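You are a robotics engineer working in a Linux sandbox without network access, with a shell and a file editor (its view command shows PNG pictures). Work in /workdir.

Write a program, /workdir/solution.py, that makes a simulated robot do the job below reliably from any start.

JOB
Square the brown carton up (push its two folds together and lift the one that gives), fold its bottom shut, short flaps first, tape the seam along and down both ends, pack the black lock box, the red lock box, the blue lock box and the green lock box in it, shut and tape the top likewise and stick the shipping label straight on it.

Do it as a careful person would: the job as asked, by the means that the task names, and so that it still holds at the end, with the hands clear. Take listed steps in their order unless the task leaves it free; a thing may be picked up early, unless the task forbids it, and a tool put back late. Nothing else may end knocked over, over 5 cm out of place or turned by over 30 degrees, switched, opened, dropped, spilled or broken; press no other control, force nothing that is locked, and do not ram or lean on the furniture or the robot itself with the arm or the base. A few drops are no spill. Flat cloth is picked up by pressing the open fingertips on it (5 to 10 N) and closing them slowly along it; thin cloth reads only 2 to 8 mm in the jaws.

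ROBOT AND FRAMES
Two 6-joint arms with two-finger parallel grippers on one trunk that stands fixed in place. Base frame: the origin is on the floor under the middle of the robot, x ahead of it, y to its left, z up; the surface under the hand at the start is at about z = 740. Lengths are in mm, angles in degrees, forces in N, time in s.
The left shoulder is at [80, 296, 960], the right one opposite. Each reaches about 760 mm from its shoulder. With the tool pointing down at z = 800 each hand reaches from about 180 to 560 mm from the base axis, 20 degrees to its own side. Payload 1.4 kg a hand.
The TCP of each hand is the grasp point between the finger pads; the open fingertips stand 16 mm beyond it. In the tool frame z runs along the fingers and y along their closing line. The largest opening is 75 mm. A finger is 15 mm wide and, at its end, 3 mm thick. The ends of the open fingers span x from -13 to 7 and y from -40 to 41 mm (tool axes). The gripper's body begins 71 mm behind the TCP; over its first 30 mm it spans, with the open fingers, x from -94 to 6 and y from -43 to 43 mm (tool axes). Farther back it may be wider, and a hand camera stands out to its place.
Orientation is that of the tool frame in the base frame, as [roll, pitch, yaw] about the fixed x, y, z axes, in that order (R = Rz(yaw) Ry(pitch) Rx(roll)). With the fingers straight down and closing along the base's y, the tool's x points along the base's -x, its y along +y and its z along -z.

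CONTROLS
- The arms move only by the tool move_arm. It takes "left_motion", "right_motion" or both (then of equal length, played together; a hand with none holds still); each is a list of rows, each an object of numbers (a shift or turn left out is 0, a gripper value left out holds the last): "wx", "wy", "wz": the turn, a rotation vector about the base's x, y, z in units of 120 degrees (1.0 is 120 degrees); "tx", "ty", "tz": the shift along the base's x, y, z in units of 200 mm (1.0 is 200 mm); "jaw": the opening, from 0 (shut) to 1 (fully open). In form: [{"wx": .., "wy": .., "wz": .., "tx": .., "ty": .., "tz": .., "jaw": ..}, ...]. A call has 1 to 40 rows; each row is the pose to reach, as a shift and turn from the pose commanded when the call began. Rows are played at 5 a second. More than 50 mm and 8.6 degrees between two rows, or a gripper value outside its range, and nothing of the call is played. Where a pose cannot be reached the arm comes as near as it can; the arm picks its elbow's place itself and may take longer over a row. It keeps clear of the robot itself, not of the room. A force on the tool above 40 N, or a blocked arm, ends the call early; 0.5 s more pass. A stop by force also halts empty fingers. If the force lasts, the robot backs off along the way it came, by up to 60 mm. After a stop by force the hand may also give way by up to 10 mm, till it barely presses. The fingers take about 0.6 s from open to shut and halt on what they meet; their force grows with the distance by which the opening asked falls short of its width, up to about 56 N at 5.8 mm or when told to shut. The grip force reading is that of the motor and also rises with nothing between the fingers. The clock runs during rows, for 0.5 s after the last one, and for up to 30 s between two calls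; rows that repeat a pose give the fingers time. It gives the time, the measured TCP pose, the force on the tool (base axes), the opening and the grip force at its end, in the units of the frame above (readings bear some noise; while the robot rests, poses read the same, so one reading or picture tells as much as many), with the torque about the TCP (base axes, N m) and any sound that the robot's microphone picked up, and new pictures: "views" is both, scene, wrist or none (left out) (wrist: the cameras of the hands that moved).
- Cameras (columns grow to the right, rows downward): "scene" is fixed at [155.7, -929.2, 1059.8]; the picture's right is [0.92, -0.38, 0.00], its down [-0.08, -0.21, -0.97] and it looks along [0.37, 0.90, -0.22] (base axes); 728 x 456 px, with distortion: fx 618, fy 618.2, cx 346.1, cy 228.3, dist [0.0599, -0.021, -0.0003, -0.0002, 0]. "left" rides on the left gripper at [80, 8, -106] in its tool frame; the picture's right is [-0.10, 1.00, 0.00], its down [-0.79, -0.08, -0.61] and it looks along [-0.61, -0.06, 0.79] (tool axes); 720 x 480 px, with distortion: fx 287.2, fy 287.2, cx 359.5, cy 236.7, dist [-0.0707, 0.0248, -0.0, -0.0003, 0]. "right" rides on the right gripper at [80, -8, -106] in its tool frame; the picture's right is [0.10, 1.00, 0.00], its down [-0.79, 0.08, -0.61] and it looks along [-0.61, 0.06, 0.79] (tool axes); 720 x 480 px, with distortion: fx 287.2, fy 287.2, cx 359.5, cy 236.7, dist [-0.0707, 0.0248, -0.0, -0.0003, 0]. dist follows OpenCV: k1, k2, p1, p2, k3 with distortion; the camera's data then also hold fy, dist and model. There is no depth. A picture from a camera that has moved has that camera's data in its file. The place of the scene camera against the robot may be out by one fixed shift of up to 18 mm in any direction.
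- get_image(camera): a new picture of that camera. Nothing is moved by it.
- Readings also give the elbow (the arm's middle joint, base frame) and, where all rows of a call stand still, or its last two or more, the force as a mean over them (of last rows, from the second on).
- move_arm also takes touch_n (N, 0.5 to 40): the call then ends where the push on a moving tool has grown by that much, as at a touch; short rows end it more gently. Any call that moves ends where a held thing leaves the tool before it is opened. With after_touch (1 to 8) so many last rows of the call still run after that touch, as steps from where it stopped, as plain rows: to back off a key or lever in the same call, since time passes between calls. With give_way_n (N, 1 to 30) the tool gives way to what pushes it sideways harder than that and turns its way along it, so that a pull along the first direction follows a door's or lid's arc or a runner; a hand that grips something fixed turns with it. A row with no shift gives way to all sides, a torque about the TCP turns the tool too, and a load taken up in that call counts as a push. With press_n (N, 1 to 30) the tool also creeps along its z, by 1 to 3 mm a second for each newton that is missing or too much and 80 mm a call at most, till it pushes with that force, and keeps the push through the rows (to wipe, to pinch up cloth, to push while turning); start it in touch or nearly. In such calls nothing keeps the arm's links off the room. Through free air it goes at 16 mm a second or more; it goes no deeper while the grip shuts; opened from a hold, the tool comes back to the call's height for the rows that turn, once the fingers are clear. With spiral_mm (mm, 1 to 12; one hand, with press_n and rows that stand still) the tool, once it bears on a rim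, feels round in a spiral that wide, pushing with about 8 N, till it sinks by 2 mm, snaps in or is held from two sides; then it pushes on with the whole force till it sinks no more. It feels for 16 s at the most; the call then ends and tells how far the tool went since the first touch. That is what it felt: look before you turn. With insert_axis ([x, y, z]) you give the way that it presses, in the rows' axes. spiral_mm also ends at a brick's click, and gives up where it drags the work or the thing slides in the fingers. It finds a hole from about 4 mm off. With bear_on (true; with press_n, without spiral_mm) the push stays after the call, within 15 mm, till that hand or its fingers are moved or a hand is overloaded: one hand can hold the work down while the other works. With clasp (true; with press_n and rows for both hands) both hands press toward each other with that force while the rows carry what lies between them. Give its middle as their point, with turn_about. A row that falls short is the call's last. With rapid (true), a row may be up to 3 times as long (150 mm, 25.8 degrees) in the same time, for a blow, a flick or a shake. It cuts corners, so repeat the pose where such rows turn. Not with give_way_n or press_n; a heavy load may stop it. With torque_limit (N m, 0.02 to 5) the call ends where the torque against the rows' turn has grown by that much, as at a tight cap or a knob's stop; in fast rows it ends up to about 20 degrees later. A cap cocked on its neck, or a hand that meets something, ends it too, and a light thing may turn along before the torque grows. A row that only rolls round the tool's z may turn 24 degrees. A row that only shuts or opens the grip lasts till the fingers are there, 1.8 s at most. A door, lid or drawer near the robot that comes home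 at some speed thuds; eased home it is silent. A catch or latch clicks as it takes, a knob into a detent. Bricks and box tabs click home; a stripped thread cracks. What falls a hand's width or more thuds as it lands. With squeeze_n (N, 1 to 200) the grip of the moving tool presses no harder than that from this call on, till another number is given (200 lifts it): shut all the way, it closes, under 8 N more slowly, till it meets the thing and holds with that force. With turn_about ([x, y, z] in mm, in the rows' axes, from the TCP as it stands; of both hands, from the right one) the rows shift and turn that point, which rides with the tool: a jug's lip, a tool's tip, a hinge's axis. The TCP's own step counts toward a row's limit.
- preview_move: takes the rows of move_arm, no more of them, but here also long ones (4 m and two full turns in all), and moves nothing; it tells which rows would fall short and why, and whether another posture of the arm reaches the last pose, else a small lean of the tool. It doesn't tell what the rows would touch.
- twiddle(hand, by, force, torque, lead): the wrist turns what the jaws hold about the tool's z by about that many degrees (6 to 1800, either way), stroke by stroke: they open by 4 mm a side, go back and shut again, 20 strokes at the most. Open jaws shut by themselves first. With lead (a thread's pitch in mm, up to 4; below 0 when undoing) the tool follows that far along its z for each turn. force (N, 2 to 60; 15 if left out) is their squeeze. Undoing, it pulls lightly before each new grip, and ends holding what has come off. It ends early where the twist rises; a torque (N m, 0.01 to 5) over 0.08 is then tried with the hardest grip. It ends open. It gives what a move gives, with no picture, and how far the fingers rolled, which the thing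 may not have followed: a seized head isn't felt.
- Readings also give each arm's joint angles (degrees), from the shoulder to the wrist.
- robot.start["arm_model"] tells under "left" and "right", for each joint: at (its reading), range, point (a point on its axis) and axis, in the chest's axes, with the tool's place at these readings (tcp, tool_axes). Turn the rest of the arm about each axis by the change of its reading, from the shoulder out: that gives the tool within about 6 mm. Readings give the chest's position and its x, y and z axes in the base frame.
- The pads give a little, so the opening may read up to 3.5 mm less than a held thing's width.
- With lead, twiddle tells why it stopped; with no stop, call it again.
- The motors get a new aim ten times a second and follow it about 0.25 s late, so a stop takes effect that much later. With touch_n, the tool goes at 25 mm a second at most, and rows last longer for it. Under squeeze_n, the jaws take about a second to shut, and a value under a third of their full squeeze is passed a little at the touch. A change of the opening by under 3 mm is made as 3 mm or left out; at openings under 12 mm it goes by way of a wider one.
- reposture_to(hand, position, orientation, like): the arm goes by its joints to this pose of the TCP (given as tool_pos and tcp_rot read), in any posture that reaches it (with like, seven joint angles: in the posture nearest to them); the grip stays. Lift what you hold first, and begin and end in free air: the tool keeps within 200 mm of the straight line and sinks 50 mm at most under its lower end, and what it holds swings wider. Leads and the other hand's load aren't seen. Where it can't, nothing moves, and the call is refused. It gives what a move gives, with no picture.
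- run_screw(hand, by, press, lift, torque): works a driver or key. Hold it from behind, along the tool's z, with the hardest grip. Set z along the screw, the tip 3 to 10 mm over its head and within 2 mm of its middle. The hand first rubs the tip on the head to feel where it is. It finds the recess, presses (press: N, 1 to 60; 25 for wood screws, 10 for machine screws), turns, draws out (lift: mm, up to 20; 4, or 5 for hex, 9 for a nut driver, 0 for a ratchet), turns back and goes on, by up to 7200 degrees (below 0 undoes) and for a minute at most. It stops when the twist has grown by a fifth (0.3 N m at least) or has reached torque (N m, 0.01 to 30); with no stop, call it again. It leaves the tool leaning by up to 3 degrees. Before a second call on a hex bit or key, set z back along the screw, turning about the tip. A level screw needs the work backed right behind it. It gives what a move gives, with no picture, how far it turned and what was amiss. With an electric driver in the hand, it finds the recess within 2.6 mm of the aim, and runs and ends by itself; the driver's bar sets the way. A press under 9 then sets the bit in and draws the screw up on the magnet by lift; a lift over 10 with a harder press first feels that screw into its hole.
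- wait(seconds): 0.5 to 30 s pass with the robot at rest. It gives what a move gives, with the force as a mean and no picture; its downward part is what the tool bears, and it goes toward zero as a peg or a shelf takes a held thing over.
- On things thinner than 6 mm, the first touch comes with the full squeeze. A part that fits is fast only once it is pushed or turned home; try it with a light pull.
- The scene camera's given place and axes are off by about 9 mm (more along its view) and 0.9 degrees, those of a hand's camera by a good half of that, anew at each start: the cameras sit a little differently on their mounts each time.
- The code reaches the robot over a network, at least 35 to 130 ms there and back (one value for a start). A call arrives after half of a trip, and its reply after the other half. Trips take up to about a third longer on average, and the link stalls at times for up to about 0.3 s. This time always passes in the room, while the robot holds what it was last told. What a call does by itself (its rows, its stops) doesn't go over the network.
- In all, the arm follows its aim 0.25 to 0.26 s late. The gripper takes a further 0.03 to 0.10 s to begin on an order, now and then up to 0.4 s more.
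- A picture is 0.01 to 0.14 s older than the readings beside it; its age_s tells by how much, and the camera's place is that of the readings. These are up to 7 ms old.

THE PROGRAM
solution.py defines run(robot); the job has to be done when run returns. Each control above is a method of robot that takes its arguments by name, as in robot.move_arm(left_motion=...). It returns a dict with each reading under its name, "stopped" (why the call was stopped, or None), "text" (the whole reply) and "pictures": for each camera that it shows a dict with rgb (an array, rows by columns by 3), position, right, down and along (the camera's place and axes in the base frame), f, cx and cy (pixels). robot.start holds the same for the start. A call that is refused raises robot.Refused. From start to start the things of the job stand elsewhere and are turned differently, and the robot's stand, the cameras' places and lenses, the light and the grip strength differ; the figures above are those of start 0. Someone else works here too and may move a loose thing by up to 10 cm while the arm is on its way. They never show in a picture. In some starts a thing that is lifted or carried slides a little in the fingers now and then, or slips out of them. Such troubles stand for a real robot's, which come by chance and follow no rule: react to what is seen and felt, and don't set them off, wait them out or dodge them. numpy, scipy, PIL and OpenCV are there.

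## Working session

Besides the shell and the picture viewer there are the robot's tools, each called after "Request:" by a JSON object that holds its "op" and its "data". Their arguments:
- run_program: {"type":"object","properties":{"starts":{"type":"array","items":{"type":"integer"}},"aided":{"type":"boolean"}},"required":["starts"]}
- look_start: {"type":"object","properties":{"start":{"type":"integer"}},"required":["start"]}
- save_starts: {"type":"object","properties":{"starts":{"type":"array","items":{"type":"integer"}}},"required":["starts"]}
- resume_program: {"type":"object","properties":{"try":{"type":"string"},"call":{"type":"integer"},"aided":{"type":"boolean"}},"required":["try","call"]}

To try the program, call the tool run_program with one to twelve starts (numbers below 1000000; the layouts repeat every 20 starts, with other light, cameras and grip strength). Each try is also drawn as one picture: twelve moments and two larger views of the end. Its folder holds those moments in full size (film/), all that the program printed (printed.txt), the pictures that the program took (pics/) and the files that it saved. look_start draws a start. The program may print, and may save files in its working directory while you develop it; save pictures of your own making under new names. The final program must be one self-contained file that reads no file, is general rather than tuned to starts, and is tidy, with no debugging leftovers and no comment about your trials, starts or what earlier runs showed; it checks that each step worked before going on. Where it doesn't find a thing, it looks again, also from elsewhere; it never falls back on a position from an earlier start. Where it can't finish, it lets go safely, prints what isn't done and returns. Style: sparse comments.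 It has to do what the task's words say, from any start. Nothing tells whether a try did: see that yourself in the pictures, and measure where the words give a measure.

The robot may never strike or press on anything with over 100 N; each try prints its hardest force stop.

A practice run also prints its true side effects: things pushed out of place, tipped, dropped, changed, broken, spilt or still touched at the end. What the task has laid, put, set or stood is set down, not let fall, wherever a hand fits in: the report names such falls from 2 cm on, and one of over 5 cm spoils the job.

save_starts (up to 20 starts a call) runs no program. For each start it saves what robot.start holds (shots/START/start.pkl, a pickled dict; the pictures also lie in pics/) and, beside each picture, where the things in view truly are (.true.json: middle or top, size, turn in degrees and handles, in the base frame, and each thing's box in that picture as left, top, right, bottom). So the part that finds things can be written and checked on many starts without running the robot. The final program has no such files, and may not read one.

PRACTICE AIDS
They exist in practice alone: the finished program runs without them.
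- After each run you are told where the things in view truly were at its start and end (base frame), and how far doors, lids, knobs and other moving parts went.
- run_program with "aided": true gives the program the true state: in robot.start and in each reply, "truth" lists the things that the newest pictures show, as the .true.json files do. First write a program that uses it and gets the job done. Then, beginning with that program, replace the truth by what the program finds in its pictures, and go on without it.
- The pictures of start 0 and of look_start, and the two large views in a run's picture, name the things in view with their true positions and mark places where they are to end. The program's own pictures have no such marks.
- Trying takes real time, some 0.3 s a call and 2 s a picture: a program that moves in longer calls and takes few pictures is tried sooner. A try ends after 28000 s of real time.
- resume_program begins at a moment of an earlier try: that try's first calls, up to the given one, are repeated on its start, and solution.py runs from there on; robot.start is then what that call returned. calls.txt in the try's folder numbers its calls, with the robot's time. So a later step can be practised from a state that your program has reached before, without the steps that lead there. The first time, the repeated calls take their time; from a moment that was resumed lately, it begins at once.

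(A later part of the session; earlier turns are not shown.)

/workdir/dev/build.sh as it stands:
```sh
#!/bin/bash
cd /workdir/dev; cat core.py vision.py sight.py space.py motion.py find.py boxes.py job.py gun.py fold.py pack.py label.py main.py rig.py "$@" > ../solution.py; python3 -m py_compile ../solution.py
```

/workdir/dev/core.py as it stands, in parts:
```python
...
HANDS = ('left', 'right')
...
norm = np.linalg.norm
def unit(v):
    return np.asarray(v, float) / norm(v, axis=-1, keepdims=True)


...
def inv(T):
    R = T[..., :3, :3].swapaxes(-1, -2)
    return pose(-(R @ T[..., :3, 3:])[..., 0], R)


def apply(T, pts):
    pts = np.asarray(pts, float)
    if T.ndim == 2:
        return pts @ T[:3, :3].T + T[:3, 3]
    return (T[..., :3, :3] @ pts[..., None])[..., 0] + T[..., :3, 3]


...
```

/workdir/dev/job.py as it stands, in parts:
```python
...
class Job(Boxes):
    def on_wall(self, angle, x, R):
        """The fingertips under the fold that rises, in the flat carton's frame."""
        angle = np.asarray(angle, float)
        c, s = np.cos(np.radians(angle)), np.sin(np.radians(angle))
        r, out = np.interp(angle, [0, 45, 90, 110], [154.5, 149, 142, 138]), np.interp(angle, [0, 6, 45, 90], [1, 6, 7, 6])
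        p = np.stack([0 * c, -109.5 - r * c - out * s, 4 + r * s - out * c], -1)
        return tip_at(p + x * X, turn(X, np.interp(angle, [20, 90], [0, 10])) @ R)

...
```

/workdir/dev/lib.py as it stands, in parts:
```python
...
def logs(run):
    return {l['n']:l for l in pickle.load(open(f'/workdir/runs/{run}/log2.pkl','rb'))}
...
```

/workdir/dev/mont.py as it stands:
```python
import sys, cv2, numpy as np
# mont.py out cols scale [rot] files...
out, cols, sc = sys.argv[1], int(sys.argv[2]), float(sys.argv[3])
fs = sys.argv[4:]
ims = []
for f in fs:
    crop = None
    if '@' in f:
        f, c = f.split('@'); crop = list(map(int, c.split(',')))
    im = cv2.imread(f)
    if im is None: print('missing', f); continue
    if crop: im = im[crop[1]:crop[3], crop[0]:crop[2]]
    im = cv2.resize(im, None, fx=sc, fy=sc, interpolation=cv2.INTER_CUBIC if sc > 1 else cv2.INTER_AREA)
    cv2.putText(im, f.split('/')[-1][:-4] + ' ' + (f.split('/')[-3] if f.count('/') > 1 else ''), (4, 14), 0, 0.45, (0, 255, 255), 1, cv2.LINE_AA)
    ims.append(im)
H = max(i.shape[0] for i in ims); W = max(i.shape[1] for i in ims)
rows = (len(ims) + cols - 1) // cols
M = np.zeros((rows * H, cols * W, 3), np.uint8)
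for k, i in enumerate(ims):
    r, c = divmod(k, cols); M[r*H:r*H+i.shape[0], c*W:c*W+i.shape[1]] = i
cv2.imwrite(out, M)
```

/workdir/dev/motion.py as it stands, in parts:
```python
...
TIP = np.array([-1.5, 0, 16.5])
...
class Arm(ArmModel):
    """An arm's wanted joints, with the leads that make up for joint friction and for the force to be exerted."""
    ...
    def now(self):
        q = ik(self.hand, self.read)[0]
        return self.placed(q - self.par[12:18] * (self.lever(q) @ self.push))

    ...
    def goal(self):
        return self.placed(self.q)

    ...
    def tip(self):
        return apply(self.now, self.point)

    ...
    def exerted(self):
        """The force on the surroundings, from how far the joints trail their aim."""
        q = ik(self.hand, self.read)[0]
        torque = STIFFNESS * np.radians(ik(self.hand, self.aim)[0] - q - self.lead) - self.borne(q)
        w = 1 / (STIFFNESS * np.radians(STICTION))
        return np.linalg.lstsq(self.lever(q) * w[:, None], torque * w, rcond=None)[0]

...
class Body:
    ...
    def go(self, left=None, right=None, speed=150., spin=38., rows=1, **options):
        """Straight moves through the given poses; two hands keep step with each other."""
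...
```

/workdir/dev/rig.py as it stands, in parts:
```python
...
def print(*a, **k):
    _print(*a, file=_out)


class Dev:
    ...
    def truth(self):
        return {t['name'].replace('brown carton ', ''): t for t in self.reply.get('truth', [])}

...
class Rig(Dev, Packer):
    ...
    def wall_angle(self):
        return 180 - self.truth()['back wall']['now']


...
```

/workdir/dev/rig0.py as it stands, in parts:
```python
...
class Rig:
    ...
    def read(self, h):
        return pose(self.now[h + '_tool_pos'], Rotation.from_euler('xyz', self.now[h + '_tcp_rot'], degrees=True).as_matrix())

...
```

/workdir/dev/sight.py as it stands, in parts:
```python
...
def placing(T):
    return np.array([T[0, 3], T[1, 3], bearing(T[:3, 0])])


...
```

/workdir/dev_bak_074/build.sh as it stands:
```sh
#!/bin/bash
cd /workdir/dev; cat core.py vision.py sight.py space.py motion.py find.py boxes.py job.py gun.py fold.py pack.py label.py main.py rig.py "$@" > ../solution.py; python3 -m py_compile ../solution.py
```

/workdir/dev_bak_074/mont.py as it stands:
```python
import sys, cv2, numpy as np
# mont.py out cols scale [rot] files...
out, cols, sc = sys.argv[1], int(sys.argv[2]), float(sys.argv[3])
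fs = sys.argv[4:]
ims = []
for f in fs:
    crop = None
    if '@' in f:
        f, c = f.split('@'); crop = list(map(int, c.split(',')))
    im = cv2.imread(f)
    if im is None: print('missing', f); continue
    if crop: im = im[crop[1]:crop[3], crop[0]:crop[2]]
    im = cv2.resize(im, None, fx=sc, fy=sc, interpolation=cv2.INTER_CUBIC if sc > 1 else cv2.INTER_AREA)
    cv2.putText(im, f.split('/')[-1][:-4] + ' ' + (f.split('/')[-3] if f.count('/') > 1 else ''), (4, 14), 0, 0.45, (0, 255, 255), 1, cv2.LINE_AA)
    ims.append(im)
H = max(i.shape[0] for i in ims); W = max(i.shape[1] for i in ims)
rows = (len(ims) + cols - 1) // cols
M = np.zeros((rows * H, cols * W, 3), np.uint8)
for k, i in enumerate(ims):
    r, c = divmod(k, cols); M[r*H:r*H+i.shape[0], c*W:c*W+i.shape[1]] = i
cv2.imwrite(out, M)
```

```bash
cd /workdir; cat dev/lib.py; cat > /tmp/a.py <<'E'
import sys
exec(open('/workdir/dev/lib.py').read())
run=sys.argv[1]; a,b=int(sys.argv[2]),int(sys.argv[3])
L=logs(run)
for n in range(a,b+1):
    l=L[n]; arms={}
    for h in HANDS:
        A=Arm.__new__(Arm); A.__dict__.update(l['arms'][h]); arms[h]=A
    C=l['memo']['flat']
    t={t['name']:t for t in l['reply'].get('truth',[])}
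    c=t.get('brown carton')
    r=arms['right']
    print(n, 'tip', apply(inv(C), r.tip), 'goal', apply(inv(C), apply(r.goal, TIP)), 'F', r.exerted()@C[:3,:3], 'L', apply(inv(C), arms['left'].tip), c and (np.array(c['centre']), c['yaw']), [round(v['now']) for k,v in t.items() if 'back wall' in k])
E
python3 /tmp/a.py 089_start260 18 75
```

```text
import pickle, json, glob, sys, os
exec(open('/workdir/dev/core.py').read()); exec(open('/workdir/dev/vision.py').read()); exec(open('/workdir/dev/sight.py').read())
np.set_printoptions(precision=1, suppress=True, linewidth=200)
def arms_of(par):
    A={h:ArmModel(h) for h in HANDS}
    for h in HANDS: A[h].par=par[h]
    return A
def load_views(f, arms=None):
    out=[]
    for d in pickle.load(open(f,'rb')):
        v=View.__new__(View); v.__dict__.update(d)
        if arms and v.hand: v.T=arms[v.hand].camera(v.read,v.told)
        out.append(v)
    return out
def truth0(s):
    T={}
    for c in ['scene','left','right']:
        for t in json.load(open(f'/workdir/shots/{s%20}/pics/000_{c}.true.json'))['things']: T[t['name']]=t
    return T
def mosaic(views,z,step=1.,lo=(50,-700),hi=(950,560)):
    G=level_grid(z,step,lo,hi); S=[v.sample(G) for v in views]
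    I=np.array([np.where(m[...,None],a,np.nan) for a,m in S],np.float32)
    import warnings; warnings.simplefilter('ignore')
    return np.nan_to_num(np.nanmedian(I,0)).astype(np.uint8), G
exec(open('/workdir/dev/space.py').read()); exec(open('/workdir/dev/motion.py').read())
def shots(run):
    out={}
    for (n,h),d in pickle.load(open(f'/workdir/runs/{run}/shots.pkl','rb')).items():
        f=f'/workdir/runs/{run}/c{n:03d}_{h}.png'
        if not os.path.exists(f): continue
        v=View.__new__(View); v.__dict__.update(d)
        v.rgb=np.ascontiguousarray(cv2.imread(f)[...,::-1]); v.free=np.full(v.rgb.shape[:2],255,np.uint8)
        v.hide(v.read,finger_hulls(d['width']),7); v.free[355:]=0
        out[n,h[0]]=v
    return out
def logs(run):
    return {l['n']:l for l in pickle.load(open(f'/workdir/runs/{run}/log2.pkl','rb'))}
def plane(v,T,xr,yr,step=.25,tick=10,label=''):
    x,y=np.meshgrid(np.arange(xr[0],xr[1],step),np.arange(yr[1],yr[0],-step))
    im=v.sample(apply(T,np.dstack([x,y,0*x])))[0][...,::-1].copy()
    o=im.copy()
    for a in range(int(np.ceil(xr[0]/tick))*tick,xr[1],tick):
        u=int((a-xr[0])/step); cv2.line(o,(u,0),(u,o.shape[0]),(255,255,0),1)
    for a in range(int(np.ceil(yr[0]/tick))*tick,yr[1],tick):
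        u=int((yr[1]-a)/step); cv2.line(o,(0,u),(o.shape[1],u),(255,255,0),1)
    im=cv2.addWeighted(im,.8,o,.2,0)
    for a in range(int(np.ceil(xr[0]/tick/2))*tick*2,xr[1],tick*2): cv2.putText(im,str(a),(int((a-xr[0])/step)+1,10),0,.35,(0,255,255),1)
    for a in range(int(np.ceil(yr[0]/tick/2))*tick*2,yr[1],tick*2): cv2.putText(im,str(a),(0,int((yr[1]-a)/step)-1),0,.35,(0,255,255),1)
    cv2.putText(im,label,(30,im.shape[0]-6),0,.5,(0,255,255),1)
    return im
def sheet(ims,cols,out='/workdir/v/m.png'):
    H=max(i.shape[0] for i in ims); W=max(i.shape[1] for i in ims)
    M=np.zeros(((len(ims)+cols-1)//cols*H,cols*W,3),np.uint8)
    for k,i in enumerate(ims):
        r,c=divmod(k,cols); M[r*H:r*H+i.shape[0],c*W:c*W+i.shape[1]]=i
    cv2.imwrite(out,M)
class NoRobot:
    start={'left_tool_pos':[317,236,955],'left_tcp_rot':[180,0,180],'right_tool_pos':[317,-99,961],'right_tcp_rot':[180,0,180]}
def model():
    b=Body(NoRobot)
    for a in b.arms.values(): a.par[:]=0; a.par[12:18]=ArmModel.MEAN[12:18]
    return b
for _f in ('find','boxes','job','gun','fold','pack','label','main'): exec(open(f'/workdir/dev/{_f}.py').read())
def job():
    b=Packer(NoRobot)
    for a in b.arms.values(): a.par[:]=0; a.par[12:18]=ArmModel.MEAN[12:18]
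    return b
def true_carton(l,end='bottom'):
    s=open('/workdir/dev/rig.py').read(); ns=dict(globals())
    exec('class D:\n'+s[s.index('    def truth(self)'):s.index('    def state(self')],ns)
    d=ns['D'](); d.reply=l['reply']; return d.carton_true(end)
def draw(im,v,pts,col=(0,255,255),closed=True):
    pts=np.asarray(pts,float); pts=np.r_[pts,pts[:1]] if closed else pts
    for a,b in zip(pts[:-1],pts[1:]):
        u=v.project(np.linspace(a,b,12)); u=u[u[:,0]>-5e3]
        if len(u)>1: cv2.polylines(im,[(u*16).astype(np.int32)],False,col,1,cv2.LINE_AA,4)
def draw_carton(im,v,K,flaps=(0,0,0,0),col=(0,255,255)):
    for side,a in zip(SIDES,flaps):
        h=(LONG if side%180==0 else WIDE)/2
        draw(im,v,apply(K@flap_pose(side,a),[[0,2-h,0],[0,2-h,FLAP],[0,h-2,FLAP],[0,h-2,0]]),col)
        draw(im,v,apply(K@flap_pose(side,0),[[0,-h,0],[0,-h,-TALL],[0,h,-TALL],[0,h,0]]),col)
def draw_box(im,v,B,col=(255,0,255)):
    draw(im,v,apply(B,[[x*47.5,y*28,36] for x,y in ((1,1),(1,-1),(-1,-1),(-1,1))]),col)
18 tip [   0.8 -272.    89.2] goal [  -0. -270.   93.] F [-0.2  0.2  1.5] L [-138.5   38.4   79.9] None [178]
19 tip [  -2.4 -270.6   89. ] goal [  -3.1 -268.5   93. ] F [-0.2  0.2  1.4] L [-137.6   39.9    5.7] None [178]
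20 tip [  -2.5 -270.6   88.9] goal [  -3.1 -268.5   93. ] F [-0.2  0.2  1.5] L [-139.9   38.2    2.1] None [178]
21 tip [  -2.5 -270.6   88.9] goal [  -3.1 -268.5   93. ] F [-0.2  0.2  1.5] L [-139.1   42.2    8.8] None [178]
22 tip [  -2.5 -270.6   88.8] goal [  -3.1 -268.5   93. ] F [-0.2  0.2  1.6] L [-136.8   39.7    8.8] None [178]
23 tip [  -2.6 -270.7   88.8] goal [  -3.1 -268.5   93. ] F [-0.2  0.2  1.6] L [-115.7   40.8    6.7] None [178]
24 tip [  -2.7 -270.7   88.7] goal [  -3.1 -268.5   93. ] F [-0.2  0.2  1.7] L [-115.6   38.4    5.4] None [178]
25 tip [  -2.1 -271.     3.2] goal [  -0. -270.    5.] F [0.1 0.  1.1] L [-115.9   38.7    5.2] None [178]
26 tip [  -3.1 -271.1    0.5] goal [  -0. -270.    0.] F [ 0.1  0.3 -6.8] L [-115.9   38.7    5.2] None [178]
27 tip [  -4.7 -271.     5.8] goal [  -0.  -270.     6.5] F [0.3 0.1 0.3] L [-115.9   38.7    5.2] None [178]
28 tip [  -4.3 -270.8    1.7] goal [  -0.  -270.     2.5] F [ 0.3  0.1 -0.1] L [-115.9   38.7    5.2] None [178]
29 tip [  -5.9 -260.7    1.9] goal [  -0.  -264.     2.5] F [-1.   3.  -1.2] L [-115.8   38.7    5.2] None [178]
30 tip [ -11.7 -227.3   74.2] goal [  -0.  -243.4   73.7] F [ 0.2 -0.2  0.4] L [-115.7   38.7    5.2] None [178]
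31 tip [  -0.9 -183.   129.8] goal [  -0.  -188.6  127.7] F [ 0.1  0.  -1.7] L [-115.7   38.7    5.2] None [178]
32 tip [ -4.  -15.2  97.6] goal [ -0.  -11.  100.8] F [ 0.2  0.2 -0.3] L [-115.6   38.7    5.2] None [178]
33 tip [ -3.7 -14.9  97.7] goal [ -0.  -11.  100.8] F [ 0.2  0.2 -0.4] L [-115.5   38.7    5.1] None [178]
34 tip [  -1.1 -189.3  127.4] goal [  -0.  -188.6  127.7] F [0.1 0.1 0.1] L [-115.7   38.8    4.8] (array([419., -92., 742.]), -111.0) [178]
35 tip [   0.  -188.8  166.7] goal [  -0.  -188.6  167.7] F [-0.2 -0.3  1. ] L [-145.7   61.6   59.2] (array([419., -92., 742.]), -111.0) [178]
36 tip [ -66.7 -157.7  216.8] goal [ -67.8 -159.7  217.3] F [-0.  -1.   1.8] L [-85.8 -20.4 221.1] None [178]
37 tip [   0.6 -269.    91.6] goal [  -0. -270.   93.] F [ 0.1 -0.3  0.5] L [-136.5   40.6   79. ] (array([419., -92., 742.]), -111.0) [178]
38 tip [  -1.3 -266.7   91.5] goal [  -1.7 -267.7   93. ] F [ 0.1 -0.3  0.6] L [-136.2   40.9    6.3] (array([419., -92., 742.]), -111.0) [178]
39 tip [  -1.4 -266.8   91.3] goal [  -1.7 -267.7   93. ] F [ 0.1 -0.3  0.6] L [-138.9   41.5    1.8] (array([419., -92., 742.]), -111.0) [178]
40 tip [  -1.4 -266.8   91.3] goal [  -1.7 -267.7   93. ] F [ 0.1 -0.3  0.6] L [-136.7   43.4    6.9] (array([419., -92., 742.]), -111.0) [178]
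41 tip [  -1.5 -266.8   91.2] goal [  -1.7 -267.7   93. ] F [ 0.1 -0.3  0.7] L [-134.4   41.5    6.5] (array([419., -92., 742.]), -111.0) [178]
42 tip [  -1.5 -267.1   91.1] goal [  -1.7 -267.7   93. ] F [ 0.1 -0.3  0.8] L [-114.2   39.8    6.4] (array([423., -93., 742.]), -112.0) [178]
43 tip [  -1.8 -267.    91.1] goal [  -1.7 -267.7   93. ] F [ 0.1 -0.3  0.9] L [-114.1   37.3    5.1] (array([423., -93., 742.]), -112.0) [178]
44 tip [  -2.2 -270.7    5.1] goal [  -0. -270.    5.] F [ 0.2  0.2 -0.9] L [-114.2   37.4    5. ] (array([423., -93., 742.]), -112.0) [178]
45 tip [  -3.8 -271.4    0.3] goal [  -0. -270.    0.] F [ 0.3  0.3 -7.1] L [-114.1   37.4    5. ] (array([423., -93., 742.]), -112.0) [178]
46 tip [  -4.9 -271.9    2.7] goal [  -0.  -270.     6.3] F [0.3 0.1 1.6] L [-114.2   37.4    5. ] (array([423., -93., 742.]), -112.0) [178]
47 tip [   1.1 -271.3    2.8] goal [  -0.  -270.     2.3] F [-0.2  0.4 -0.8] L [-114.1   37.4    5. ] (array([423., -93., 742.]), -112.0) [178]
48 tip [  -3.6 -260.     2. ] goal [  -0.  -264.     2.3] F [-1.2  2.8 -0.4] L [-114.1   37.4    5. ] (array([423., -93., 742.]), -112.0) [178]
49 tip [ -10.3 -227.9   76.2] goal [  -0.  -243.4   73.7] F [0.3 0.1 0.3] L [-114.1   37.4    5. ] (array([423., -93., 742.]), -112.0) [178]
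50 tip [  -0.8 -182.6  130.6] goal [  -0.  -188.6  127.7] F [ 0.2 -0.  -1.7] L [-114.1   37.4    5. ] (array([423., -93., 742.]), -112.0) [178]
51 tip [ -2.1 -16.4  98.9] goal [ -0.  -11.  100.8] F [-0.1  0.8 -2.1] L [-114.    37.4    5. ] (array([423., -93., 742.]), -112.0) [178]
52 tip [ -2.  -16.2  98.9] goal [ -0.  -11.  100.8] F [-0.   0.9 -2.1] L [-113.9   37.4    5. ] (array([423., -93., 742.]), -112.0) [178]
53 tip [  -0.2 -189.   127.7] goal [  -0.  -188.6  127.7] F [ 0.1  0.3 -1. ] L [-113.9   37.4    5. ] (array([423., -93., 742.]), -112.0) [178]
54 tip [  -0.9 -189.1  166.6] goal [  -0.  -188.6  167.7] F [-0.1 -0.1  0.4] L [-145.6   61.9   60.7] (array([422., -92., 742.]), -112.0) [178]
55 tip [ -67.4 -161.3  214.6] goal [ -65.9 -161.2  217.3] F [-0.2 -1.1  2.5] L [-90.  -21.7 220.8] None [178]
56 tip [  -2.8 -269.4   92.5] goal [  -0. -270.   93.] F [ 0.2 -0.3  1.1] L [-136.2   37.5   78. ] None [178]
57 tip [  -6.6 -266.8   92.3] goal [  -3.7 -267.4   93. ] F [ 0.3 -0.3  1.2] L [-137.4   41.2    5. ] None [178]
58 tip [  -6.7 -266.9   92.3] goal [  -3.7 -267.4   93. ] F [ 0.3 -0.3  1.2] L [-139.7   41.1    2. ] None [178]
59 tip [  -6.8 -267.    92.2] goal [  -3.7 -267.4   93. ] F [ 0.3 -0.3  1.2] L [-138.3   46.7   10. ] None [178]
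60 tip [  -6.8 -267.    92.2] goal [  -3.7 -267.4   93. ] F [ 0.3 -0.3  1.2] L [-136.9   45.2    9.6] None [178]
61 tip [  -6.8 -267.    92.1] goal [  -3.7 -267.4   93. ] F [ 0.3 -0.3  1.3] L [-114.7   39.6    8. ] None [178]
62 tip [  -6.9 -267.1   92. ] goal [  -3.7 -267.4   93. ] F [ 0.3 -0.3  1.4] L [-116.3   38.3    4.4] None [178]
63 tip [  -1.9 -271.2    5.6] goal [  -0. -270.    5.] F [ 0.2  0.3 -0.5] L [-116.5   38.6    4.2] None [178]
64 tip [  -5.  -272.5    0.4] goal [  -0. -270.    0.] F [ 0.3  0.6 -7.6] L [-116.5   38.6    4.2] None [178]
65 tip [  -2.4 -272.1    4.9] goal [  -0.  -270.     6.4] F [0.1 0.3 0.2] L [-116.5   38.6    4.2] None [178]
66 tip [  -0.7 -271.4    2.2] goal [  -0.  -270.     2.4] F [ 0.   0.3 -0.3] L [-116.5   38.6    4.2] None [178]
67 tip [  -3.6 -259.6    1.6] goal [  -0.  -264.     2.4] F [-1.1  2.6  0.2] L [-116.5   38.7    4.2] None [178]
68 tip [  -9.7 -227.5   75.4] goal [  -0.  -243.4   73.7] F [ 0.2 -0.2  1.1] L [-116.5   38.6    4.2] None [178]
69 tip [   2.3 -181.8  128.9] goal [  -0.  -188.6  127.7] F [-0.1 -0.2 -1.2] L [-116.5   38.6    4.2] None [178]
70 tip [ -2.8 -14.8  99.3] goal [ -0.  -11.  100.8] F [ 0.1  0.4 -1.3] L [-116.7   38.7    3.8] None [178]
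71 tip [ -2.6 -14.4  99.4] goal [ -0.  -11.  100.8] F [ 0.1  0.4 -1.4] L [-116.7   38.7    3.8] None [178]
72 tip [  -0.6 -188.4  126.8] goal [  -0.  -188.6  127.7] F [ 0.1 -0.1  0.1] L [-116.7   38.7    4. ] (array([425., -92., 742.]), -113.0) [178]
73 tip [   0.2 -188.2  166.2] goal [  -0.  -188.6  167.7] F [-0.1 -0.3  0.8] L [-147.5   60.2   59.9] (array([425., -92., 742.]), -113.0) [178]
74 tip [ -63.9 -160.9  217.6] goal [ -64.4 -162.4  217.3] F [ 0.1 -0.5  1.3] L [-90.2 -28.  223.9] None [178]
75 tip [  -0.2 -272.5   94.6] goal [  -0. -270.   93.] F [ 0.2  1.1 -3.8] L [-139.    40.2   76.9] (array([425., -92., 742.]), -113.0) [178]
```

```bash
cd /workdir; cat > /tmp/b.py <<'E'
import sys
exec(open('/workdir/dev/lib.py').read())
for d in sorted(glob.glob('/workdir/runs/08[1-9]_*/log2.pkl')):
    run=d.split('/')[-2]
    try: L=logs(run)
    except Exception as e: continue
    if os.path.exists(f'/workdir/runs/{run}/out.txt') and 'resumed 0' not in open(f'/workdir/runs/{run}/out.txt').read()[:50]: continue
    ns=sorted(L)
    for n in ns:
        if n+2 not in L or n-3 not in L: continue
        def arm(n,h):
            A=Arm.__new__(Arm); A.__dict__.update(L[n]['arms'][h]); return A
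        r,p=arm(n,'right'),arm(n-1,'right')
        if abs(norm(r.push)-4)<.01 and abs(r.push[2])<.01 and r.tip[2]<750 and not p.push.any():
            C=L[n]['memo']['flat']
            R=C[:3,:3].T@r.now[:3,:3]
            t=apply(inv(C),r.tip); t2=apply(inv(C),arm(n+1,'right').tip); t3=apply(inv(C),arm(n+2,'right').tip)
            w=[v['now'] for v in L[n+2]['reply'].get('truth',[]) if 'back wall' in v['name']]
            table=arm(n-3,'right').tip[2]-740
            print(run[:3],run[9:],n,'OK ' if t2[1]<-234 else 'BAD',placing(C).round(),'tip',t,'tab %.1f'%table,'F',r.exerted()@C[:3,:3],'z',(R[:,2]*100).round(),'y',(R[:,1]*100).round(),'y30 %.0f'%t2[1])
E
python3 /tmp/b.py | sed 's/  */ /g; s/\[ /[/g; s/\. / /g; s/\.\]/]/g' | cut -c1-150
```

```text
081 227 27 OK [524 -93 4] tip [-17.2 -261.6 5.7] tab 96.2 F [-1.2 3.5 -1 ] z [17 19 -97] y [0 98 19] y30 -247
081 228 58 OK [445 -113 18] tip [-3.9 -260.9 5.1] tab 95.3 F [-1 3.5 -1.2] z [17 19 -97] y [0 98 19] y30 -246
081 229 49 OK [448 -101 16] tip [-15.3 -264.8 4.9] tab 95.9 F [-0.9 3.8 -0.9] z [18 6 -98] y [0 100 6] y30 -247
081 230 47 OK [466 -68 16] tip [-19.7 -259.4 3.6] tab 96.6 F [-0.7 3.2 -0.6] z [16 6 -99] y [0 100 7] y30 -243
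081 232 37 OK [450 -48 11] tip [27.1 -261.9 3.4] tab 95.1 F [-1.2 3.3 -0.6] z [16 6 -98] y [0 100 7] y30 -248
081 233 37 OK [474 -135 -13] tip [-15.7 -263.8 4.2] tab 94.6 F [-0.7 3.8 -1.3] z [34 6 -94] y [-0 100 6] y30 -251
081 234 57 OK [454 -94 7] tip [-17.7 -259.9 2 ] tab 95.7 F [-1.5 3.1 0.8] z [-0 19 -98] y [0 98 19] y30 -243
081 235 37 OK [467 -110 -5] tip [-19.6 -259.2 3 ] tab 92.6 F [-0.8 3 -0.8] z [16 19 -97] y [0 98 20] y30 -242
081 236 51 OK [458 -83 7] tip [-17.5 -260.8 4.6] tab 96.1 F [-0.9 3.4 -0.9] z [-1 19 -98] y [0 98 19] y30 -245
081 237 37 OK [467 -90 -2] tip [-18.5 -260.3 2.7] tab 94.0 F [-0.9 3.2 -0.4] z [16 7 -98] y [-1 100 7] y30 -243
081 239 58 OK [448 -152 -51] tip [24.9 -262.9 4.3] tab 91.9 F [-1.7 3.2 -2.1] z [-19 7 -98] y [1 100 7] y30 -249
082 0 27 OK [421 -95 -18] tip [-6.7 -260.3 1.7] tab 91.3 F [-1 2.8 -0.4] z [15 20 -97] y [0 98 20] y30 -244
082 11 74 BAD [461 -84 -36] tip [11.9 -261.9 4.6] tab 94.0 F [-0.8 4.2 -5.3] z [16 19 -97] y [0 98 19] y30 -228
082 11 91 BAD [466 -89 -38] tip [11.9 -260.7 3.4] tab 92.9 F [-1 2.7 1 ] z [16 18 -97] y [0 98 19] y30 -227
082 11 108 BAD [469 -91 -40] tip [-13.8 -261.9 4.9] tab 92.7 F [-1.4 3.8 -2.5] z [0 6 -100] y [1 100 6] y30 -226
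082 11 135 BAD [481 -100 -45] tip [-14.3 -262 4.2] tab 91.7 F [-1.3 3.6 -1 ] z [0 6 -100] y [1 100 6] y30 -223
082 11 172 OK [490 -106 -49] tip [1.1 -262.2 3.6] tab 91.6 F [-1.6 3.4 -0.2] z [18 7 -98] y [0 100 7] y30 -254
082 13 47 OK [476 -131 -14] tip [-15.5 -265.7 3.3] tab 93.7 F [-0.7 4.2 -0.7] z [34 4 -94] y [0 100 5] y30 -255
082 14 47 OK [444 -96 7] tip [-19.1 -259 4.6] tab 93.7 F [-1 3.1 -1.4] z [-1 20 -98] y [1 98 20] y30 -243
082 19 68 BAD [448 -151 -51] tip [24.1 -261.5 3.7] tab 93.6 F [-1 2.6 -0.2] z [-20 7 -98] y [1 100 7] y30 -229
082 19 125 OK [460 -156 -54] tip [11.6 -261.4 4.3] tab 91.2 F [-1.8 3.1 -2.5] z [-19 7 -98] y [1 100 7] y30 -246
082 3 27 OK [451 -12 0] tip [-33.1 -261.1 3.6] tab 93.3 F [-0.6 3.6 -2 ] z [16 19 -97] y [0 98 20] y30 -245
082 5 37 OK [443 -84 7] tip [-19.1 -259.1 2.3] tab 93.8 F [-0.8 3.2 -0.9] z [16 20 -97] y [0 98 20] y30 -243
085 247 29 OK [524 -93 4] tip [-16.7 -260.7 3.8] tab 2.2 F [-1 3.3 -0.5] z [17 19 -97] y [-0 98 19] y30 -245
085 249 39 OK [448 -116 14] tip [-31.1 -262 6.4] tab 6.5 F [-0.4 3.7 -1.3] z [61 21 -76] y [-26 96 7] y30 -246
085 249 59 OK [453 -113 16] tip [30.8 -270.7 7.7] tab 6.3 F [-3 5.3 1.9] z [58 -30 -75] y [51 86 4] y30 -251
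085 250 49 OK [449 -74 2] tip [-32.9 -261.9 3.8] tab 3.0 F [-0.8 3.7 -1 ] z [17 19 -97] y [-1 98 19] y30 -245
085 251 72 OK [467 -32 -23] tip [-19.5 -259.7 3.4] tab 0.5 F [-1 2.9 -1.8] z [-2 20 -98] y [0 98 20] y30 -243
085 252 49 OK [447 -48 15] tip [25.5 -260 3.9] tab 2.5 F [-1.3 3.2 0.4] z [16 18 -97] y [0 98 18] y30 -249
085 253 39 OK [475 -136 -13] tip [-16.6 -260.7 5.8] tab 3.8 F [-0.8 3.2 -0.7] z [34 7 -94] y [-1 100 7] y30 -250
085 255 39 OK [466 -111 -6] tip [-19.4 -260.3 2.2] tab 1.6 F [-1 3.2 -0.7] z [16 20 -97] y [0 98 20] y30 -243
085 256 54 OK [461 -85 7] tip [-18.7 -258.6 0.8] tab -0.5 F [-1.1 2.9 -0.3] z [-1 20 -98] y [1 98 20] y30 -242
085 257 59 OK [468 -91 -3] tip [-17.8 -260.6 4.2] tab 2.1 F [-1 3.3 -0.1] z [17 6 -98] y [-0 100 6] y30 -244
085 258 39 OK [483 -115 1] tip [-17.5 -260 3.3] tab 1.1 F [-0.7 3.2 -1.1] z [16 19 -97] y [0 98 20] y30 -244
085 259 70 OK [476 -83 -20] tip [-18.4 -259.1 2.3] tab 1.6 F [-1.1 2.7 -0.7] z [16 20 -97] y [-0 98 20] y30 -243
089 248 94 OK [451 -126 14] tip [12.2 -260.1 2.8] tab 1.7 F [-1.1 3.3 -0.4] z [16 19 -97] y [-0 98 19] y30 -249
089 248 113 OK [454 -90 19] tip [-4.7 -260.9 2.3] tab 1.4 F [-0.6 3.4 -0.6] z [16 19 -97] y [1 98 19] y30 -244
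089 251 111 BAD [494 -50 -38] tip [-16.3 -259.8 4 ] tab 0.9 F [-0.8 3 -0.3] z [17 19 -97] y [0 98 19] y30 -222
089 251 130 BAD [497 -53 -40] tip [-14.7 -259.1 2.7] tab 0.8 F [-1 2.7 0.6] z [17 19 -97] y [0 98 19] y30 -222
089 251 149 BAD [501 -55 -41] tip [-14.8 -258.6 4.9] tab 0.9 F [-0.7 3.5 -1.6] z [17 19 -97] y [0 98 19] y30 -221
089 251 178 BAD [504 -56 -43] tip [-12.4 -259.8 4.8] tab 0.9 F [-1.1 4.5 -3.6] z [17 19 -97] y [-0 98 19] y30 -221
089 251 197 BAD [509 -61 -45] tip [-14.5 -258.7 5 ] tab 1.0 F [-0.8 3.7 -2.2] z [17 19 -97] y [0 98 19] y30 -220
089 251 216 BAD [511 -62 -46] tip [-14.4 -259.6 4 ] tab 1.1 F [-1.1 3 0.5] z [17 19 -97] y [0 98 19] y30 -219
089 251 235 BAD [512 -61 -47] tip [-13.2 -260.3 3.9] tab 1.0 F [-1.4 3.1 0.6] z [18 18 -97] y [0 98 19] y30 -218
089 251 254 BAD [512 -61 -47] tip [-14 -259.8 4 ] tab 0.8 F [-1 4 -2.9] z [17 19 -97] y [0 98 19] y30 -219
089 251 273 BAD [513 -59 -47] tip [-15.4 -261.5 5.3] tab 1.0 F [-0.8 4.4 -2.7] z [17 18 -97] y [0 98 18] y30 -218
089 251 318 OK [508 -47 -40] tip [-13.1 -260.4 3.5] tab 0.8 F [-1.3 3.4 -0.5] z [17 7 -98] y [0 100 7] y30 -245
089 256 53 OK [459 -85 9] tip [-17.5 -260.1 3.1] tab 1.1 F [-0.7 3.3 -0.6] z [16 19 -97] y [-0 98 19] y30 -251
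089 260 29 BAD [421 -93 -18] tip [-5.9 -260.7 1.9] tab 0.5 F [-1 3 -1.2] z [15 19 -97] y [0 98 20] y30 -227
089 260 48 BAD [423 -94 -20] tip [-3.6 -260 2 ] tab 0.3 F [-1.2 2.8 -0.4] z [16 19 -97] y [-0 98 20] y30 -228
089 260 67 BAD [425 -93 -21] tip [-3.6 -259.6 1.6] tab 0.4 F [-1.1 2.6 0.2] z [16 19 -97] y [-0 98 20] y30 -227
089 260 95 BAD [430 -94 -23] tip [-2.2 -259.5 1.2] tab 0.4 F [-1.2 2.5 0.9] z [16 19 -97] y [-1 98 20] y30 -229
089 260 114 OK [433 -94 -24] tip [-6.2 -259.6 1.6] tab 0.4 F [-0.8 2.5 0.7] z [15 19 -97] y [-0 98 19] y30 -242
089 261 29 OK [471 -24 9] tip [-3.8 -260.8 1.7] tab 1.0 F [-1.2 3.3 -0.1] z [16 19 -97] y [0 98 19] y30 -245
089 262 50 OK [458 -105 2] tip [-18.7 -258.3 3.5] tab 2.2 F [-1 2.9 -0.7] z [16 20 -97] y [-0 98 20] y30 -242
089 263 29 OK [452 -12 0] tip [-17.4 -261.1 3.4] tab 2.0 F [-1.1 3.3 -0.3] z [17 19 -97] y [-0 98 19] y30 -245
089 264 39 OK [454 -64 -3] tip [-30.8 -271 5 ] tab 4.1 F [-0.6 5.4 1.4] z [-18 -6 -98] y [-50 86 4] y30 -258
089 265 49 OK [463 -81 2] tip [-5.2 -260.5 3 ] tab 3.2 F [-1.1 3.3 -0 ] z [16 19 -97] y [-0 98 19] y30 -245
089 267 29 OK [522 -93 4] tip [-17.2 -260.9 3.3] tab 0.8 F [-0.9 3.4 -1.1] z [17 19 -97] y [0 98 19] y30 -245
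089 270 49 OK [466 -73 3] tip [-34.2 -265.1 1.7] tab 1.4 F [-0.6 4.1 0.1] z [16 6 -99] y [0 100 6] y30 -254
089 278 39 OK [484 -114 1] tip [-16.6 -261.5 3.6] tab 2.1 F [-1.2 3.5 -0.1] z [17 18 -97] y [-0 98 19] y30 -245
```

```bash
cd /workdir; cat > dev/e57.py <<'E'


SRC = ('089_start251', None)


def main(g):
    g.quiet = True
    C = g.flat
    R = C[:3, :3].T @ g.right.goal[:3, :3]
    x = apply(inv(C), apply(g.right.goal, TIP))[0]
    for a in (1, 2, 3, 4, 6, 8, 10, 13, 16, 20):
        g.go(right=C @ g.on_wall([a], x, R), speed=35, views='both')
        print(a, 'tip', apply(inv(C), g.right.tip), 'goal', apply(inv(C), apply(g.right.goal, TIP)), 'F', g.right.exerted() @ C[:3, :3], g.wall_angle(), g.truth()['brown carton']['centre'], g.truth()['brown carton']['yaw'])
E
dev/build.sh e57.py; grep -n "^11[0-2]\|^ *11[0-2] " runs/089_start251/calls.txt | cut -c1-120
```

```text
110:110 311.6 s move_arm
111:111 313.0 s move_arm
112:112 315.8 s move_arm
```

Request:
{"op": "resume_program", "data": {"try": "089_start251", "call": 111, "aided": true}}

```text
start 251: the program ran to its end; ended at 322 s after 10 calls; force stops 0; side effects: ct carton front bottom is still touched; picture: runs/090_start251/film.png
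truly, at the start (base frame, mm): brown carton middle [377.0, -212.0, 742.0], turned -144.0 degrees; black lock box middle [431.0, 20.0, 758.0], turned 5.0 degrees; brown carton inside top [354.0, -181.0, 818.0], turned -144.0 degrees; red lock box middle [532.0, 108.0, 758.0], turned -102.0 degrees; blue lock box middle [521.0, -86.0, 758.0], turned -52.0 degrees; green lock box middle [702.0, 43.0, 758.0], turned 33.0 degrees; shipping label middle [709.0, -85.0, 815.0], turned -144.0 degrees; brown carton front bottom flap middle [327.0, -145.0, 742.0], turned to 0.0 degrees (shut 90.0, open 0.0); brown carton left bottom flap middle [358.0, -127.0, 748.0], turned to 0.0 degrees (shut 90.0, open 0.0); brown carton back bottom flap middle [207.0, -234.0, 751.0], turned to 0.0 degrees (shut 90.0, open 0.0); brown carton left wall middle [405.0, -192.0, 748.0], turned to 2.0 degrees (shut 90.0, open 0.0); brown carton back wall middle [256.0, -301.0, 751.0], turned to 178.0 degrees (shut 90.0, open 0.0); brown carton left top flap middle [453.0, -256.0, 748.0], turned to 0.0 degrees (shut 90.0, open 0.0); brown carton front top flap middle [427.0, -280.0, 742.0], turned to 0.0 degrees (shut 90.0, open 0.0); brown carton back top flap middle [306.0, -369.0, 751.0], turned to 0.0 degrees (shut 90.0, open 0.0); carton leaflet middle [544.0, -434.0, 873.0], turned -153.0 degrees
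truly, at the end (base frame, mm): brown carton middle [496.0, -51.0, 742.0], turned -131.0 degrees; black lock box middle [647.0, 143.0, 758.0], turned 0.0 degrees; brown carton inside top [466.0, -25.0, 819.0], turned -131.0 degrees; red lock box middle [632.0, -212.0, 758.0], turned -160.0 degrees; blue lock box middle [580.0, 241.0, 758.0], turned 0.0 degrees; green lock box middle [702.0, 43.0, 758.0], turned 33.0 degrees; shipping label middle [709.0, -85.0, 815.0], turned -144.0 degrees; brown carton left bottom flap middle [458.0, 28.0, 748.0], turned to 0.0 degrees (shut 90.0, open 0.0); brown carton front bottom flap middle [432.0, 4.0, 742.0], turned to -0.0 degrees (shut 90.0, open 0.0); brown carton right wall middle [375.0, -192.0, 744.0], turned to 2.0 degrees (shut 90.0, open 0.0); brown carton back wall middle [398.0, -165.0, 751.0], turned to 178.0 degrees (shut 90.0, open 0.0); brown carton right bottom flap middle [315.0, -139.0, 744.0], turned to -0.0 degrees (shut 90.0, open 0.0); brown carton right top flap middle [436.0, -244.0, 744.0], turned to -0.0 degrees (shut 90.0, open 0.0); brown carton left wall middle [519.0, -24.0, 748.0], turned to 2.0 degrees (shut 90.0, open 0.0); brown carton back bottom flap middle [335.0, -110.0, 751.0], turned to 0.0 degrees (shut 90.0, open 0.0); brown carton back top flap middle [462.0, -219.0, 751.0], turned to 0.0 degrees (shut 90.0, open 0.0)
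truly, parts that move: brown carton front bottom flap turns from 90 (shut) to 0 (open) degrees: 0 at the start, -0.1 to 0 on the way, -0 at the end; brown carton left bottom flap turns from 90 (shut) to 0 (open) degrees: 0 at the start, 0 to 0 on the way, 0 at the end; brown carton back bottom flap turns from 90 (shut) to 0 (open) degrees: 0 at the start, 0 to 0 on the way, 0 at the end; brown carton left wall turns from 90 (shut) to 0 (open) degrees: 2 at the start, 2 to 3.2 on the way, 2 at the end; brown carton back wall turns from 90 (shut) to 0 (open) degrees: 178 at the start, 176.8 to 178 on the way, 178 at the end; brown carton left top flap turns from 90 (shut) to 0 (open) degrees: 0 at the start, 0 to 0 on the way, 0 at the end; brown carton front top flap turns from 90 (shut) to 0 (open) degrees: 0 at the start, 0 to 0 on the way, 0 at the end; brown carton back top flap turns from 90 (shut) to 0 (open) degrees: 0 at the start, 0 to 0 on the way, 0 at the end
```

```bash
cd /workdir; cat runs/090_start251/out.txt; python3 dev/mont.py v/m.png 2 0.9 runs/090_start251/c112_right.png runs/090_start251/c115_right.png runs/090_start251/c112_scene.png runs/090_start251/c115_scene.png
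```

```text
resumed 111 313.0
1 tip [ -16.6 -260.     4.6] goal [ -15.  -263.9    4.9] F [-0.8  2.4  3.1] 2.0 [496.0, -51.0, 742.0] -131.0
2 tip [ -16.8 -259.9    5.9] goal [ -15.  -263.8    6.7] F [-0.8  2.2  3.6] 2.3000000000000114 [496.0, -51.0, 742.0] -131.0
3 tip [ -17.5 -260.     8.4] goal [ -15.  -263.6    8.6] F [-0.7  2.3  3.2] 2.8000000000000114 [496.0, -51.0, 742.0] -131.0
4 tip [ -17.7 -259.8    9.8] goal [ -15.  -263.5   10.4] F [-0.7  2.2  3.2] 3.0 [496.0, -51.0, 742.0] -131.0
6 tip [ -18.  -259.9   12.3] goal [ -15.  -263.1   14.1] F [-0.8  1.9  4.3] 3.1999999999999886 [496.0, -51.0, 742.0] -131.0
8 tip [ -17.6 -251.6   21.5] goal [ -15.  -262.4   19.4] F [-0.2  1.4  1.1] 2.0 [496.0, -51.0, 742.0] -131.0
10 tip [ -12.3 -243.9   30.2] goal [ -15.  -261.5   24.6] F [-0.6  1.  -0.9] 2.0 [496.0, -51.0, 742.0] -131.0
13 tip [ -12.5 -240.9   38.6] goal [ -15.  -259.9   32.4] F [-0.4  0.7 -0.1] 2.0 [496.0, -51.0, 742.0] -131.0
16 tip [ -11.6 -237.9   45.8] goal [ -15.  -257.9   40. ] F [-0.5  0.6  0. ] 2.0 [496.0, -51.0, 742.0] -131.0
20 tip [ -12.5 -235.3   55.6] goal [ -15.  -254.6   50. ] F [-0.5  0.5  0.2] 2.0 [496.0, -51.0, 742.0] -131.0
```

View /workdir/v/m.png

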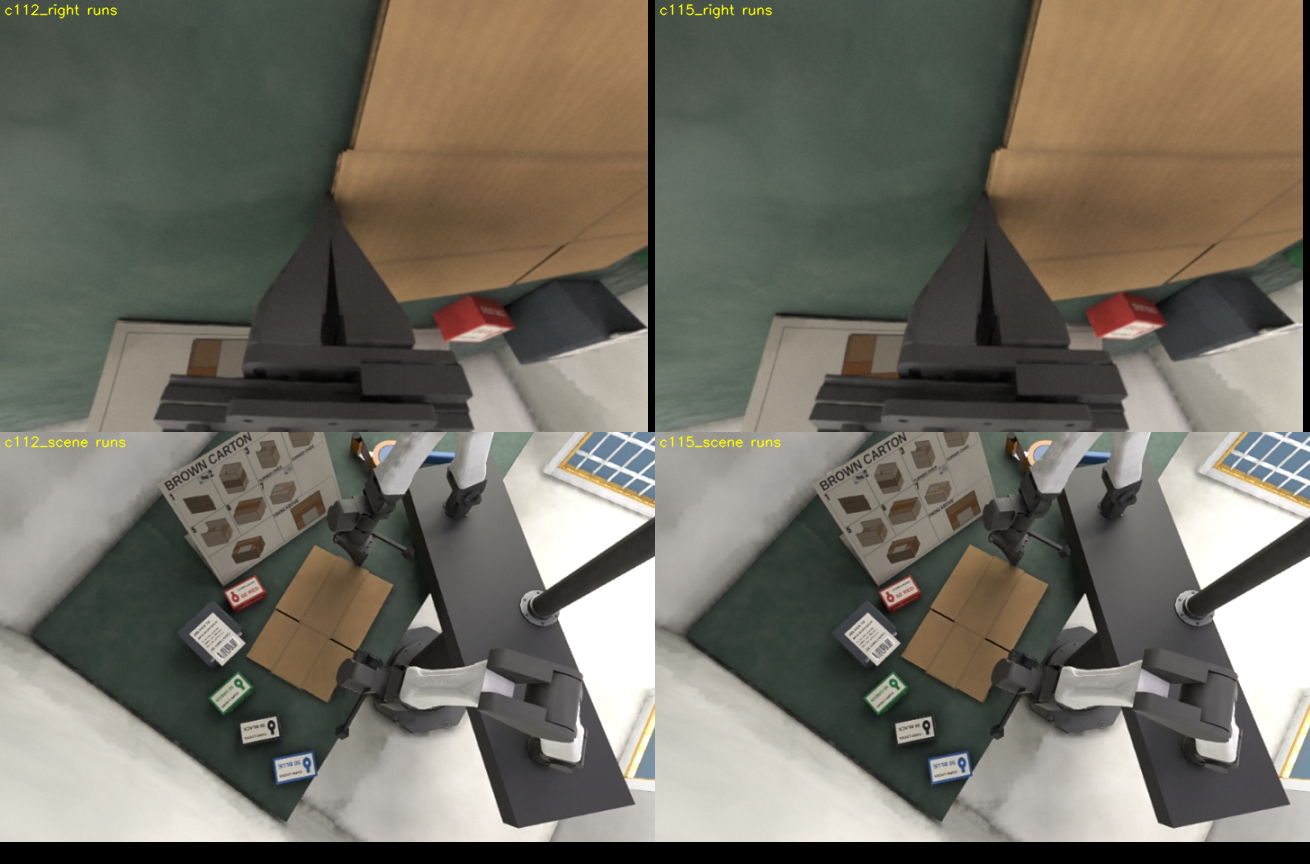

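```bash
cd /workdir; cat > dev/e57.py <<'E'


SRC = ('089_start251', None)


def main(g):
    g.quiet = True
    C = g.flat
    R = C[:3, :3].T @ g.right.goal[:3, :3]
    x = apply(inv(C), apply(g.right.goal, TIP))[0]
    g.go(right=g.right.goal, rows=3, push={'right': unit(g.right.push) * 6.5}, views='wrist')
    for a in (0, 2, 4, 6, 8, 10, 13, 16, 20, 25, 30):
        g.go(right=C @ g.on_wall([a], x, R), speed=35, views='wrist')
        print(a, 'tip', apply(inv(C), g.right.tip), 'goal', apply(inv(C), apply(g.right.goal, TIP)), 'F', g.right.exerted() @ C[:3, :3], round(g.wall_angle(), 1), g.truth()['brown carton']['centre'], g.truth()['brown carton']['yaw'])
E
dev/build.sh e57.py
```

```text
(no output)
```

Request:
{"op": "resume_program", "data": {"try": "089_start251", "call": 111, "aided": true}}

```text
start 251: the program ran to its end; ended at 324 s after 12 calls; force stops 0; side effects: ct carton front bottom is still touched; picture: runs/091_start251/film.png
truly, at the start (base frame, mm): brown carton middle [377.0, -212.0, 742.0], turned -144.0 degrees; black lock box middle [431.0, 20.0, 758.0], turned 5.0 degrees; brown carton inside top [354.0, -181.0, 818.0], turned -144.0 degrees; red lock box middle [532.0, 108.0, 758.0], turned -102.0 degrees; blue lock box middle [521.0, -86.0, 758.0], turned -52.0 degrees; green lock box middle [702.0, 43.0, 758.0], turned 33.0 degrees; shipping label middle [709.0, -85.0, 815.0], turned -144.0 degrees; brown carton front bottom flap middle [327.0, -145.0, 742.0], turned to 0.0 degrees (shut 90.0, open 0.0); brown carton left bottom flap middle [358.0, -127.0, 748.0], turned to 0.0 degrees (shut 90.0, open 0.0); brown carton back bottom flap middle [207.0, -234.0, 751.0], turned to 0.0 degrees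 (shut 90.0, open 0.0); brown carton left wall middle [405.0, -192.0, 748.0], turned to 2.0 degrees (shut 90.0, open 0.0); brown carton back wall middle [256.0, -301.0, 751.0], turned to 178.0 degrees (shut 90.0, open 0.0); brown carton left top flap middle [453.0, -256.0, 748.0], turned to 0.0 degrees (shut 90.0, open 0.0); brown carton front top flap middle [427.0, -280.0, 742.0], turned to 0.0 degrees (shut 90.0, open 0.0); brown carton back top flap middle [306.0, -369.0, 751.0], turned to 0.0 degrees (shut 90.0, open 0.0); carton leaflet middle [544.0, -434.0, 873.0], turned -153.0 degrees
truly, at the end (base frame, mm): brown carton middle [497.0, -51.0, 742.0], turned -130.0 degrees; black lock box middle [647.0, 143.0, 758.0], turned 0.0 degrees; brown carton inside top [467.0, -25.0, 819.0], turned -130.0 degrees; red lock box middle [632.0, -212.0, 758.0], turned -160.0 degrees; blue lock box middle [580.0, 241.0, 758.0], turned 0.0 degrees; green lock box middle [702.0, 43.0, 758.0], turned 33.0 degrees; shipping label middle [709.0, -85.0, 815.0], turned -144.0 degrees; brown carton left bottom flap middle [459.0, 28.0, 748.0], turned to 0.0 degrees (shut 90.0, open 0.0); brown carton front bottom flap middle [433.0, 4.0, 742.0], turned to -0.0 degrees (shut 90.0, open 0.0); brown carton back wall middle [400.0, -165.0, 751.0], turned to 178.0 degrees (shut 90.0, open 0.0); brown carton right bottom flap middle [316.0, -140.0, 744.0], turned to -0.0 degrees (shut 90.0, open 0.0); brown carton left wall middle [520.0, -24.0, 748.0], turned to 2.0 degrees (shut 90.0, open 0.0); brown carton back bottom flap middle [336.0, -110.0, 751.0], turned to 0.0 degrees (shut 90.0, open 0.0); brown carton back top flap middle [463.0, -219.0, 751.0], turned to 0.0 degrees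 (shut 90.0, open 0.0); brown carton left top flap middle [580.0, -76.0, 748.0], turned to 0.0 degrees (shut 90.0, open 0.0); brown carton front top flap middle [561.0, -105.0, 742.0], turned to 0.0 degrees (shut 90.0, open 0.0)
truly, parts that move: brown carton front bottom flap turns from 90 (shut) to 0 (open) degrees: 0 at the start, 0 to 0 on the way, -0 at the end; brown carton left bottom flap turns from 90 (shut) to 0 (open) degrees: 0 at the start, 0 to 0 on the way, 0 at the end; brown carton back bottom flap turns from 90 (shut) to 0 (open) degrees: 0 at the start, 0 to 0 on the way, 0 at the end; brown carton left wall turns from 90 (shut) to 0 (open) degrees: 2 at the start, 2 to 8.9 on the way, 2 at the end; brown carton back wall turns from 90 (shut) to 0 (open) degrees: 178 at the start, 171.1 to 178 on the way, 178 at the end; brown carton left top flap turns from 90 (shut) to 0 (open) degrees: 0 at the start, 0 to 0 on the way, 0 at the end; brown carton front top flap turns from 90 (shut) to 0 (open) degrees: 0 at the start, 0 to 0 on the way, 0 at the end; brown carton back top flap turns from 90 (shut) to 0 (open) degrees: 0 at the start, 0 to 0 on the way, 0 at the end
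```

```bash
cd /workdir; cat runs/091_start251/out.txt
```

```text
resumed 111 313.0
0 tip [ -16.4 -260.8    3.7] goal [ -15. -264.    3.] F [-1.4  5.7 -0.1] 2.0 [496.0, -51.0, 742.0] -131.0
2 tip [ -16.4 -260.2    6.9] goal [ -15.  -263.8    6.7] F [-1.5  5.2  1.2] 3.0 [496.0, -51.0, 742.0] -131.0
4 tip [ -16.3 -260.1    9.7] goal [ -15.  -263.5   10.4] F [-1.7  4.9  2. ] 4.2 [496.0, -51.0, 742.0] -131.0
6 tip [ -16.5 -259.7   11.9] goal [ -15.  -263.1   14.1] F [-1.7  4.6  3.4] 5.0 [496.0, -51.0, 742.0] -131.0
8 tip [ -16.8 -259.6   17.9] goal [ -15.  -262.4   19.4] F [-1.6  5.1  1.3] 7.2 [496.0, -51.0, 742.0] -131.0
10 tip [ -17.9 -258.6   24. ] goal [ -15.  -261.5   24.6] F [-1.4  5.2  0.5] 8.9 [496.0, -51.0, 742.0] -131.0
13 tip [ -14.6 -231.6   43.2] goal [ -15.  -259.9   32.4] F [-0.   2.1 -1.5] 2.0 [497.0, -51.0, 742.0] -130.0
16 tip [ -11.8 -224.2   51.5] goal [ -15.  -257.9   40. ] F [-0.5  0.3  0.9] 2.0 [497.0, -51.0, 742.0] -130.0
20 tip [ -12.6 -221.9   61. ] goal [ -15.  -254.6   50. ] F [-0.6  0.4  0.5] 2.0 [497.0, -51.0, 742.0] -130.0
25 tip [ -15.7 -216.    74.3] goal [ -15.  -249.5   62.1] F [-0.1  0.   0.5] 2.0 [497.0, -51.0, 742.0] -130.0
30 tip [ -14.7 -209.7   88.1] goal [ -15.  -243.5   73.7] F [-0.1  1.2 -2.4] 2.0 [497.0, -51.0, 742.0] -130.0
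```

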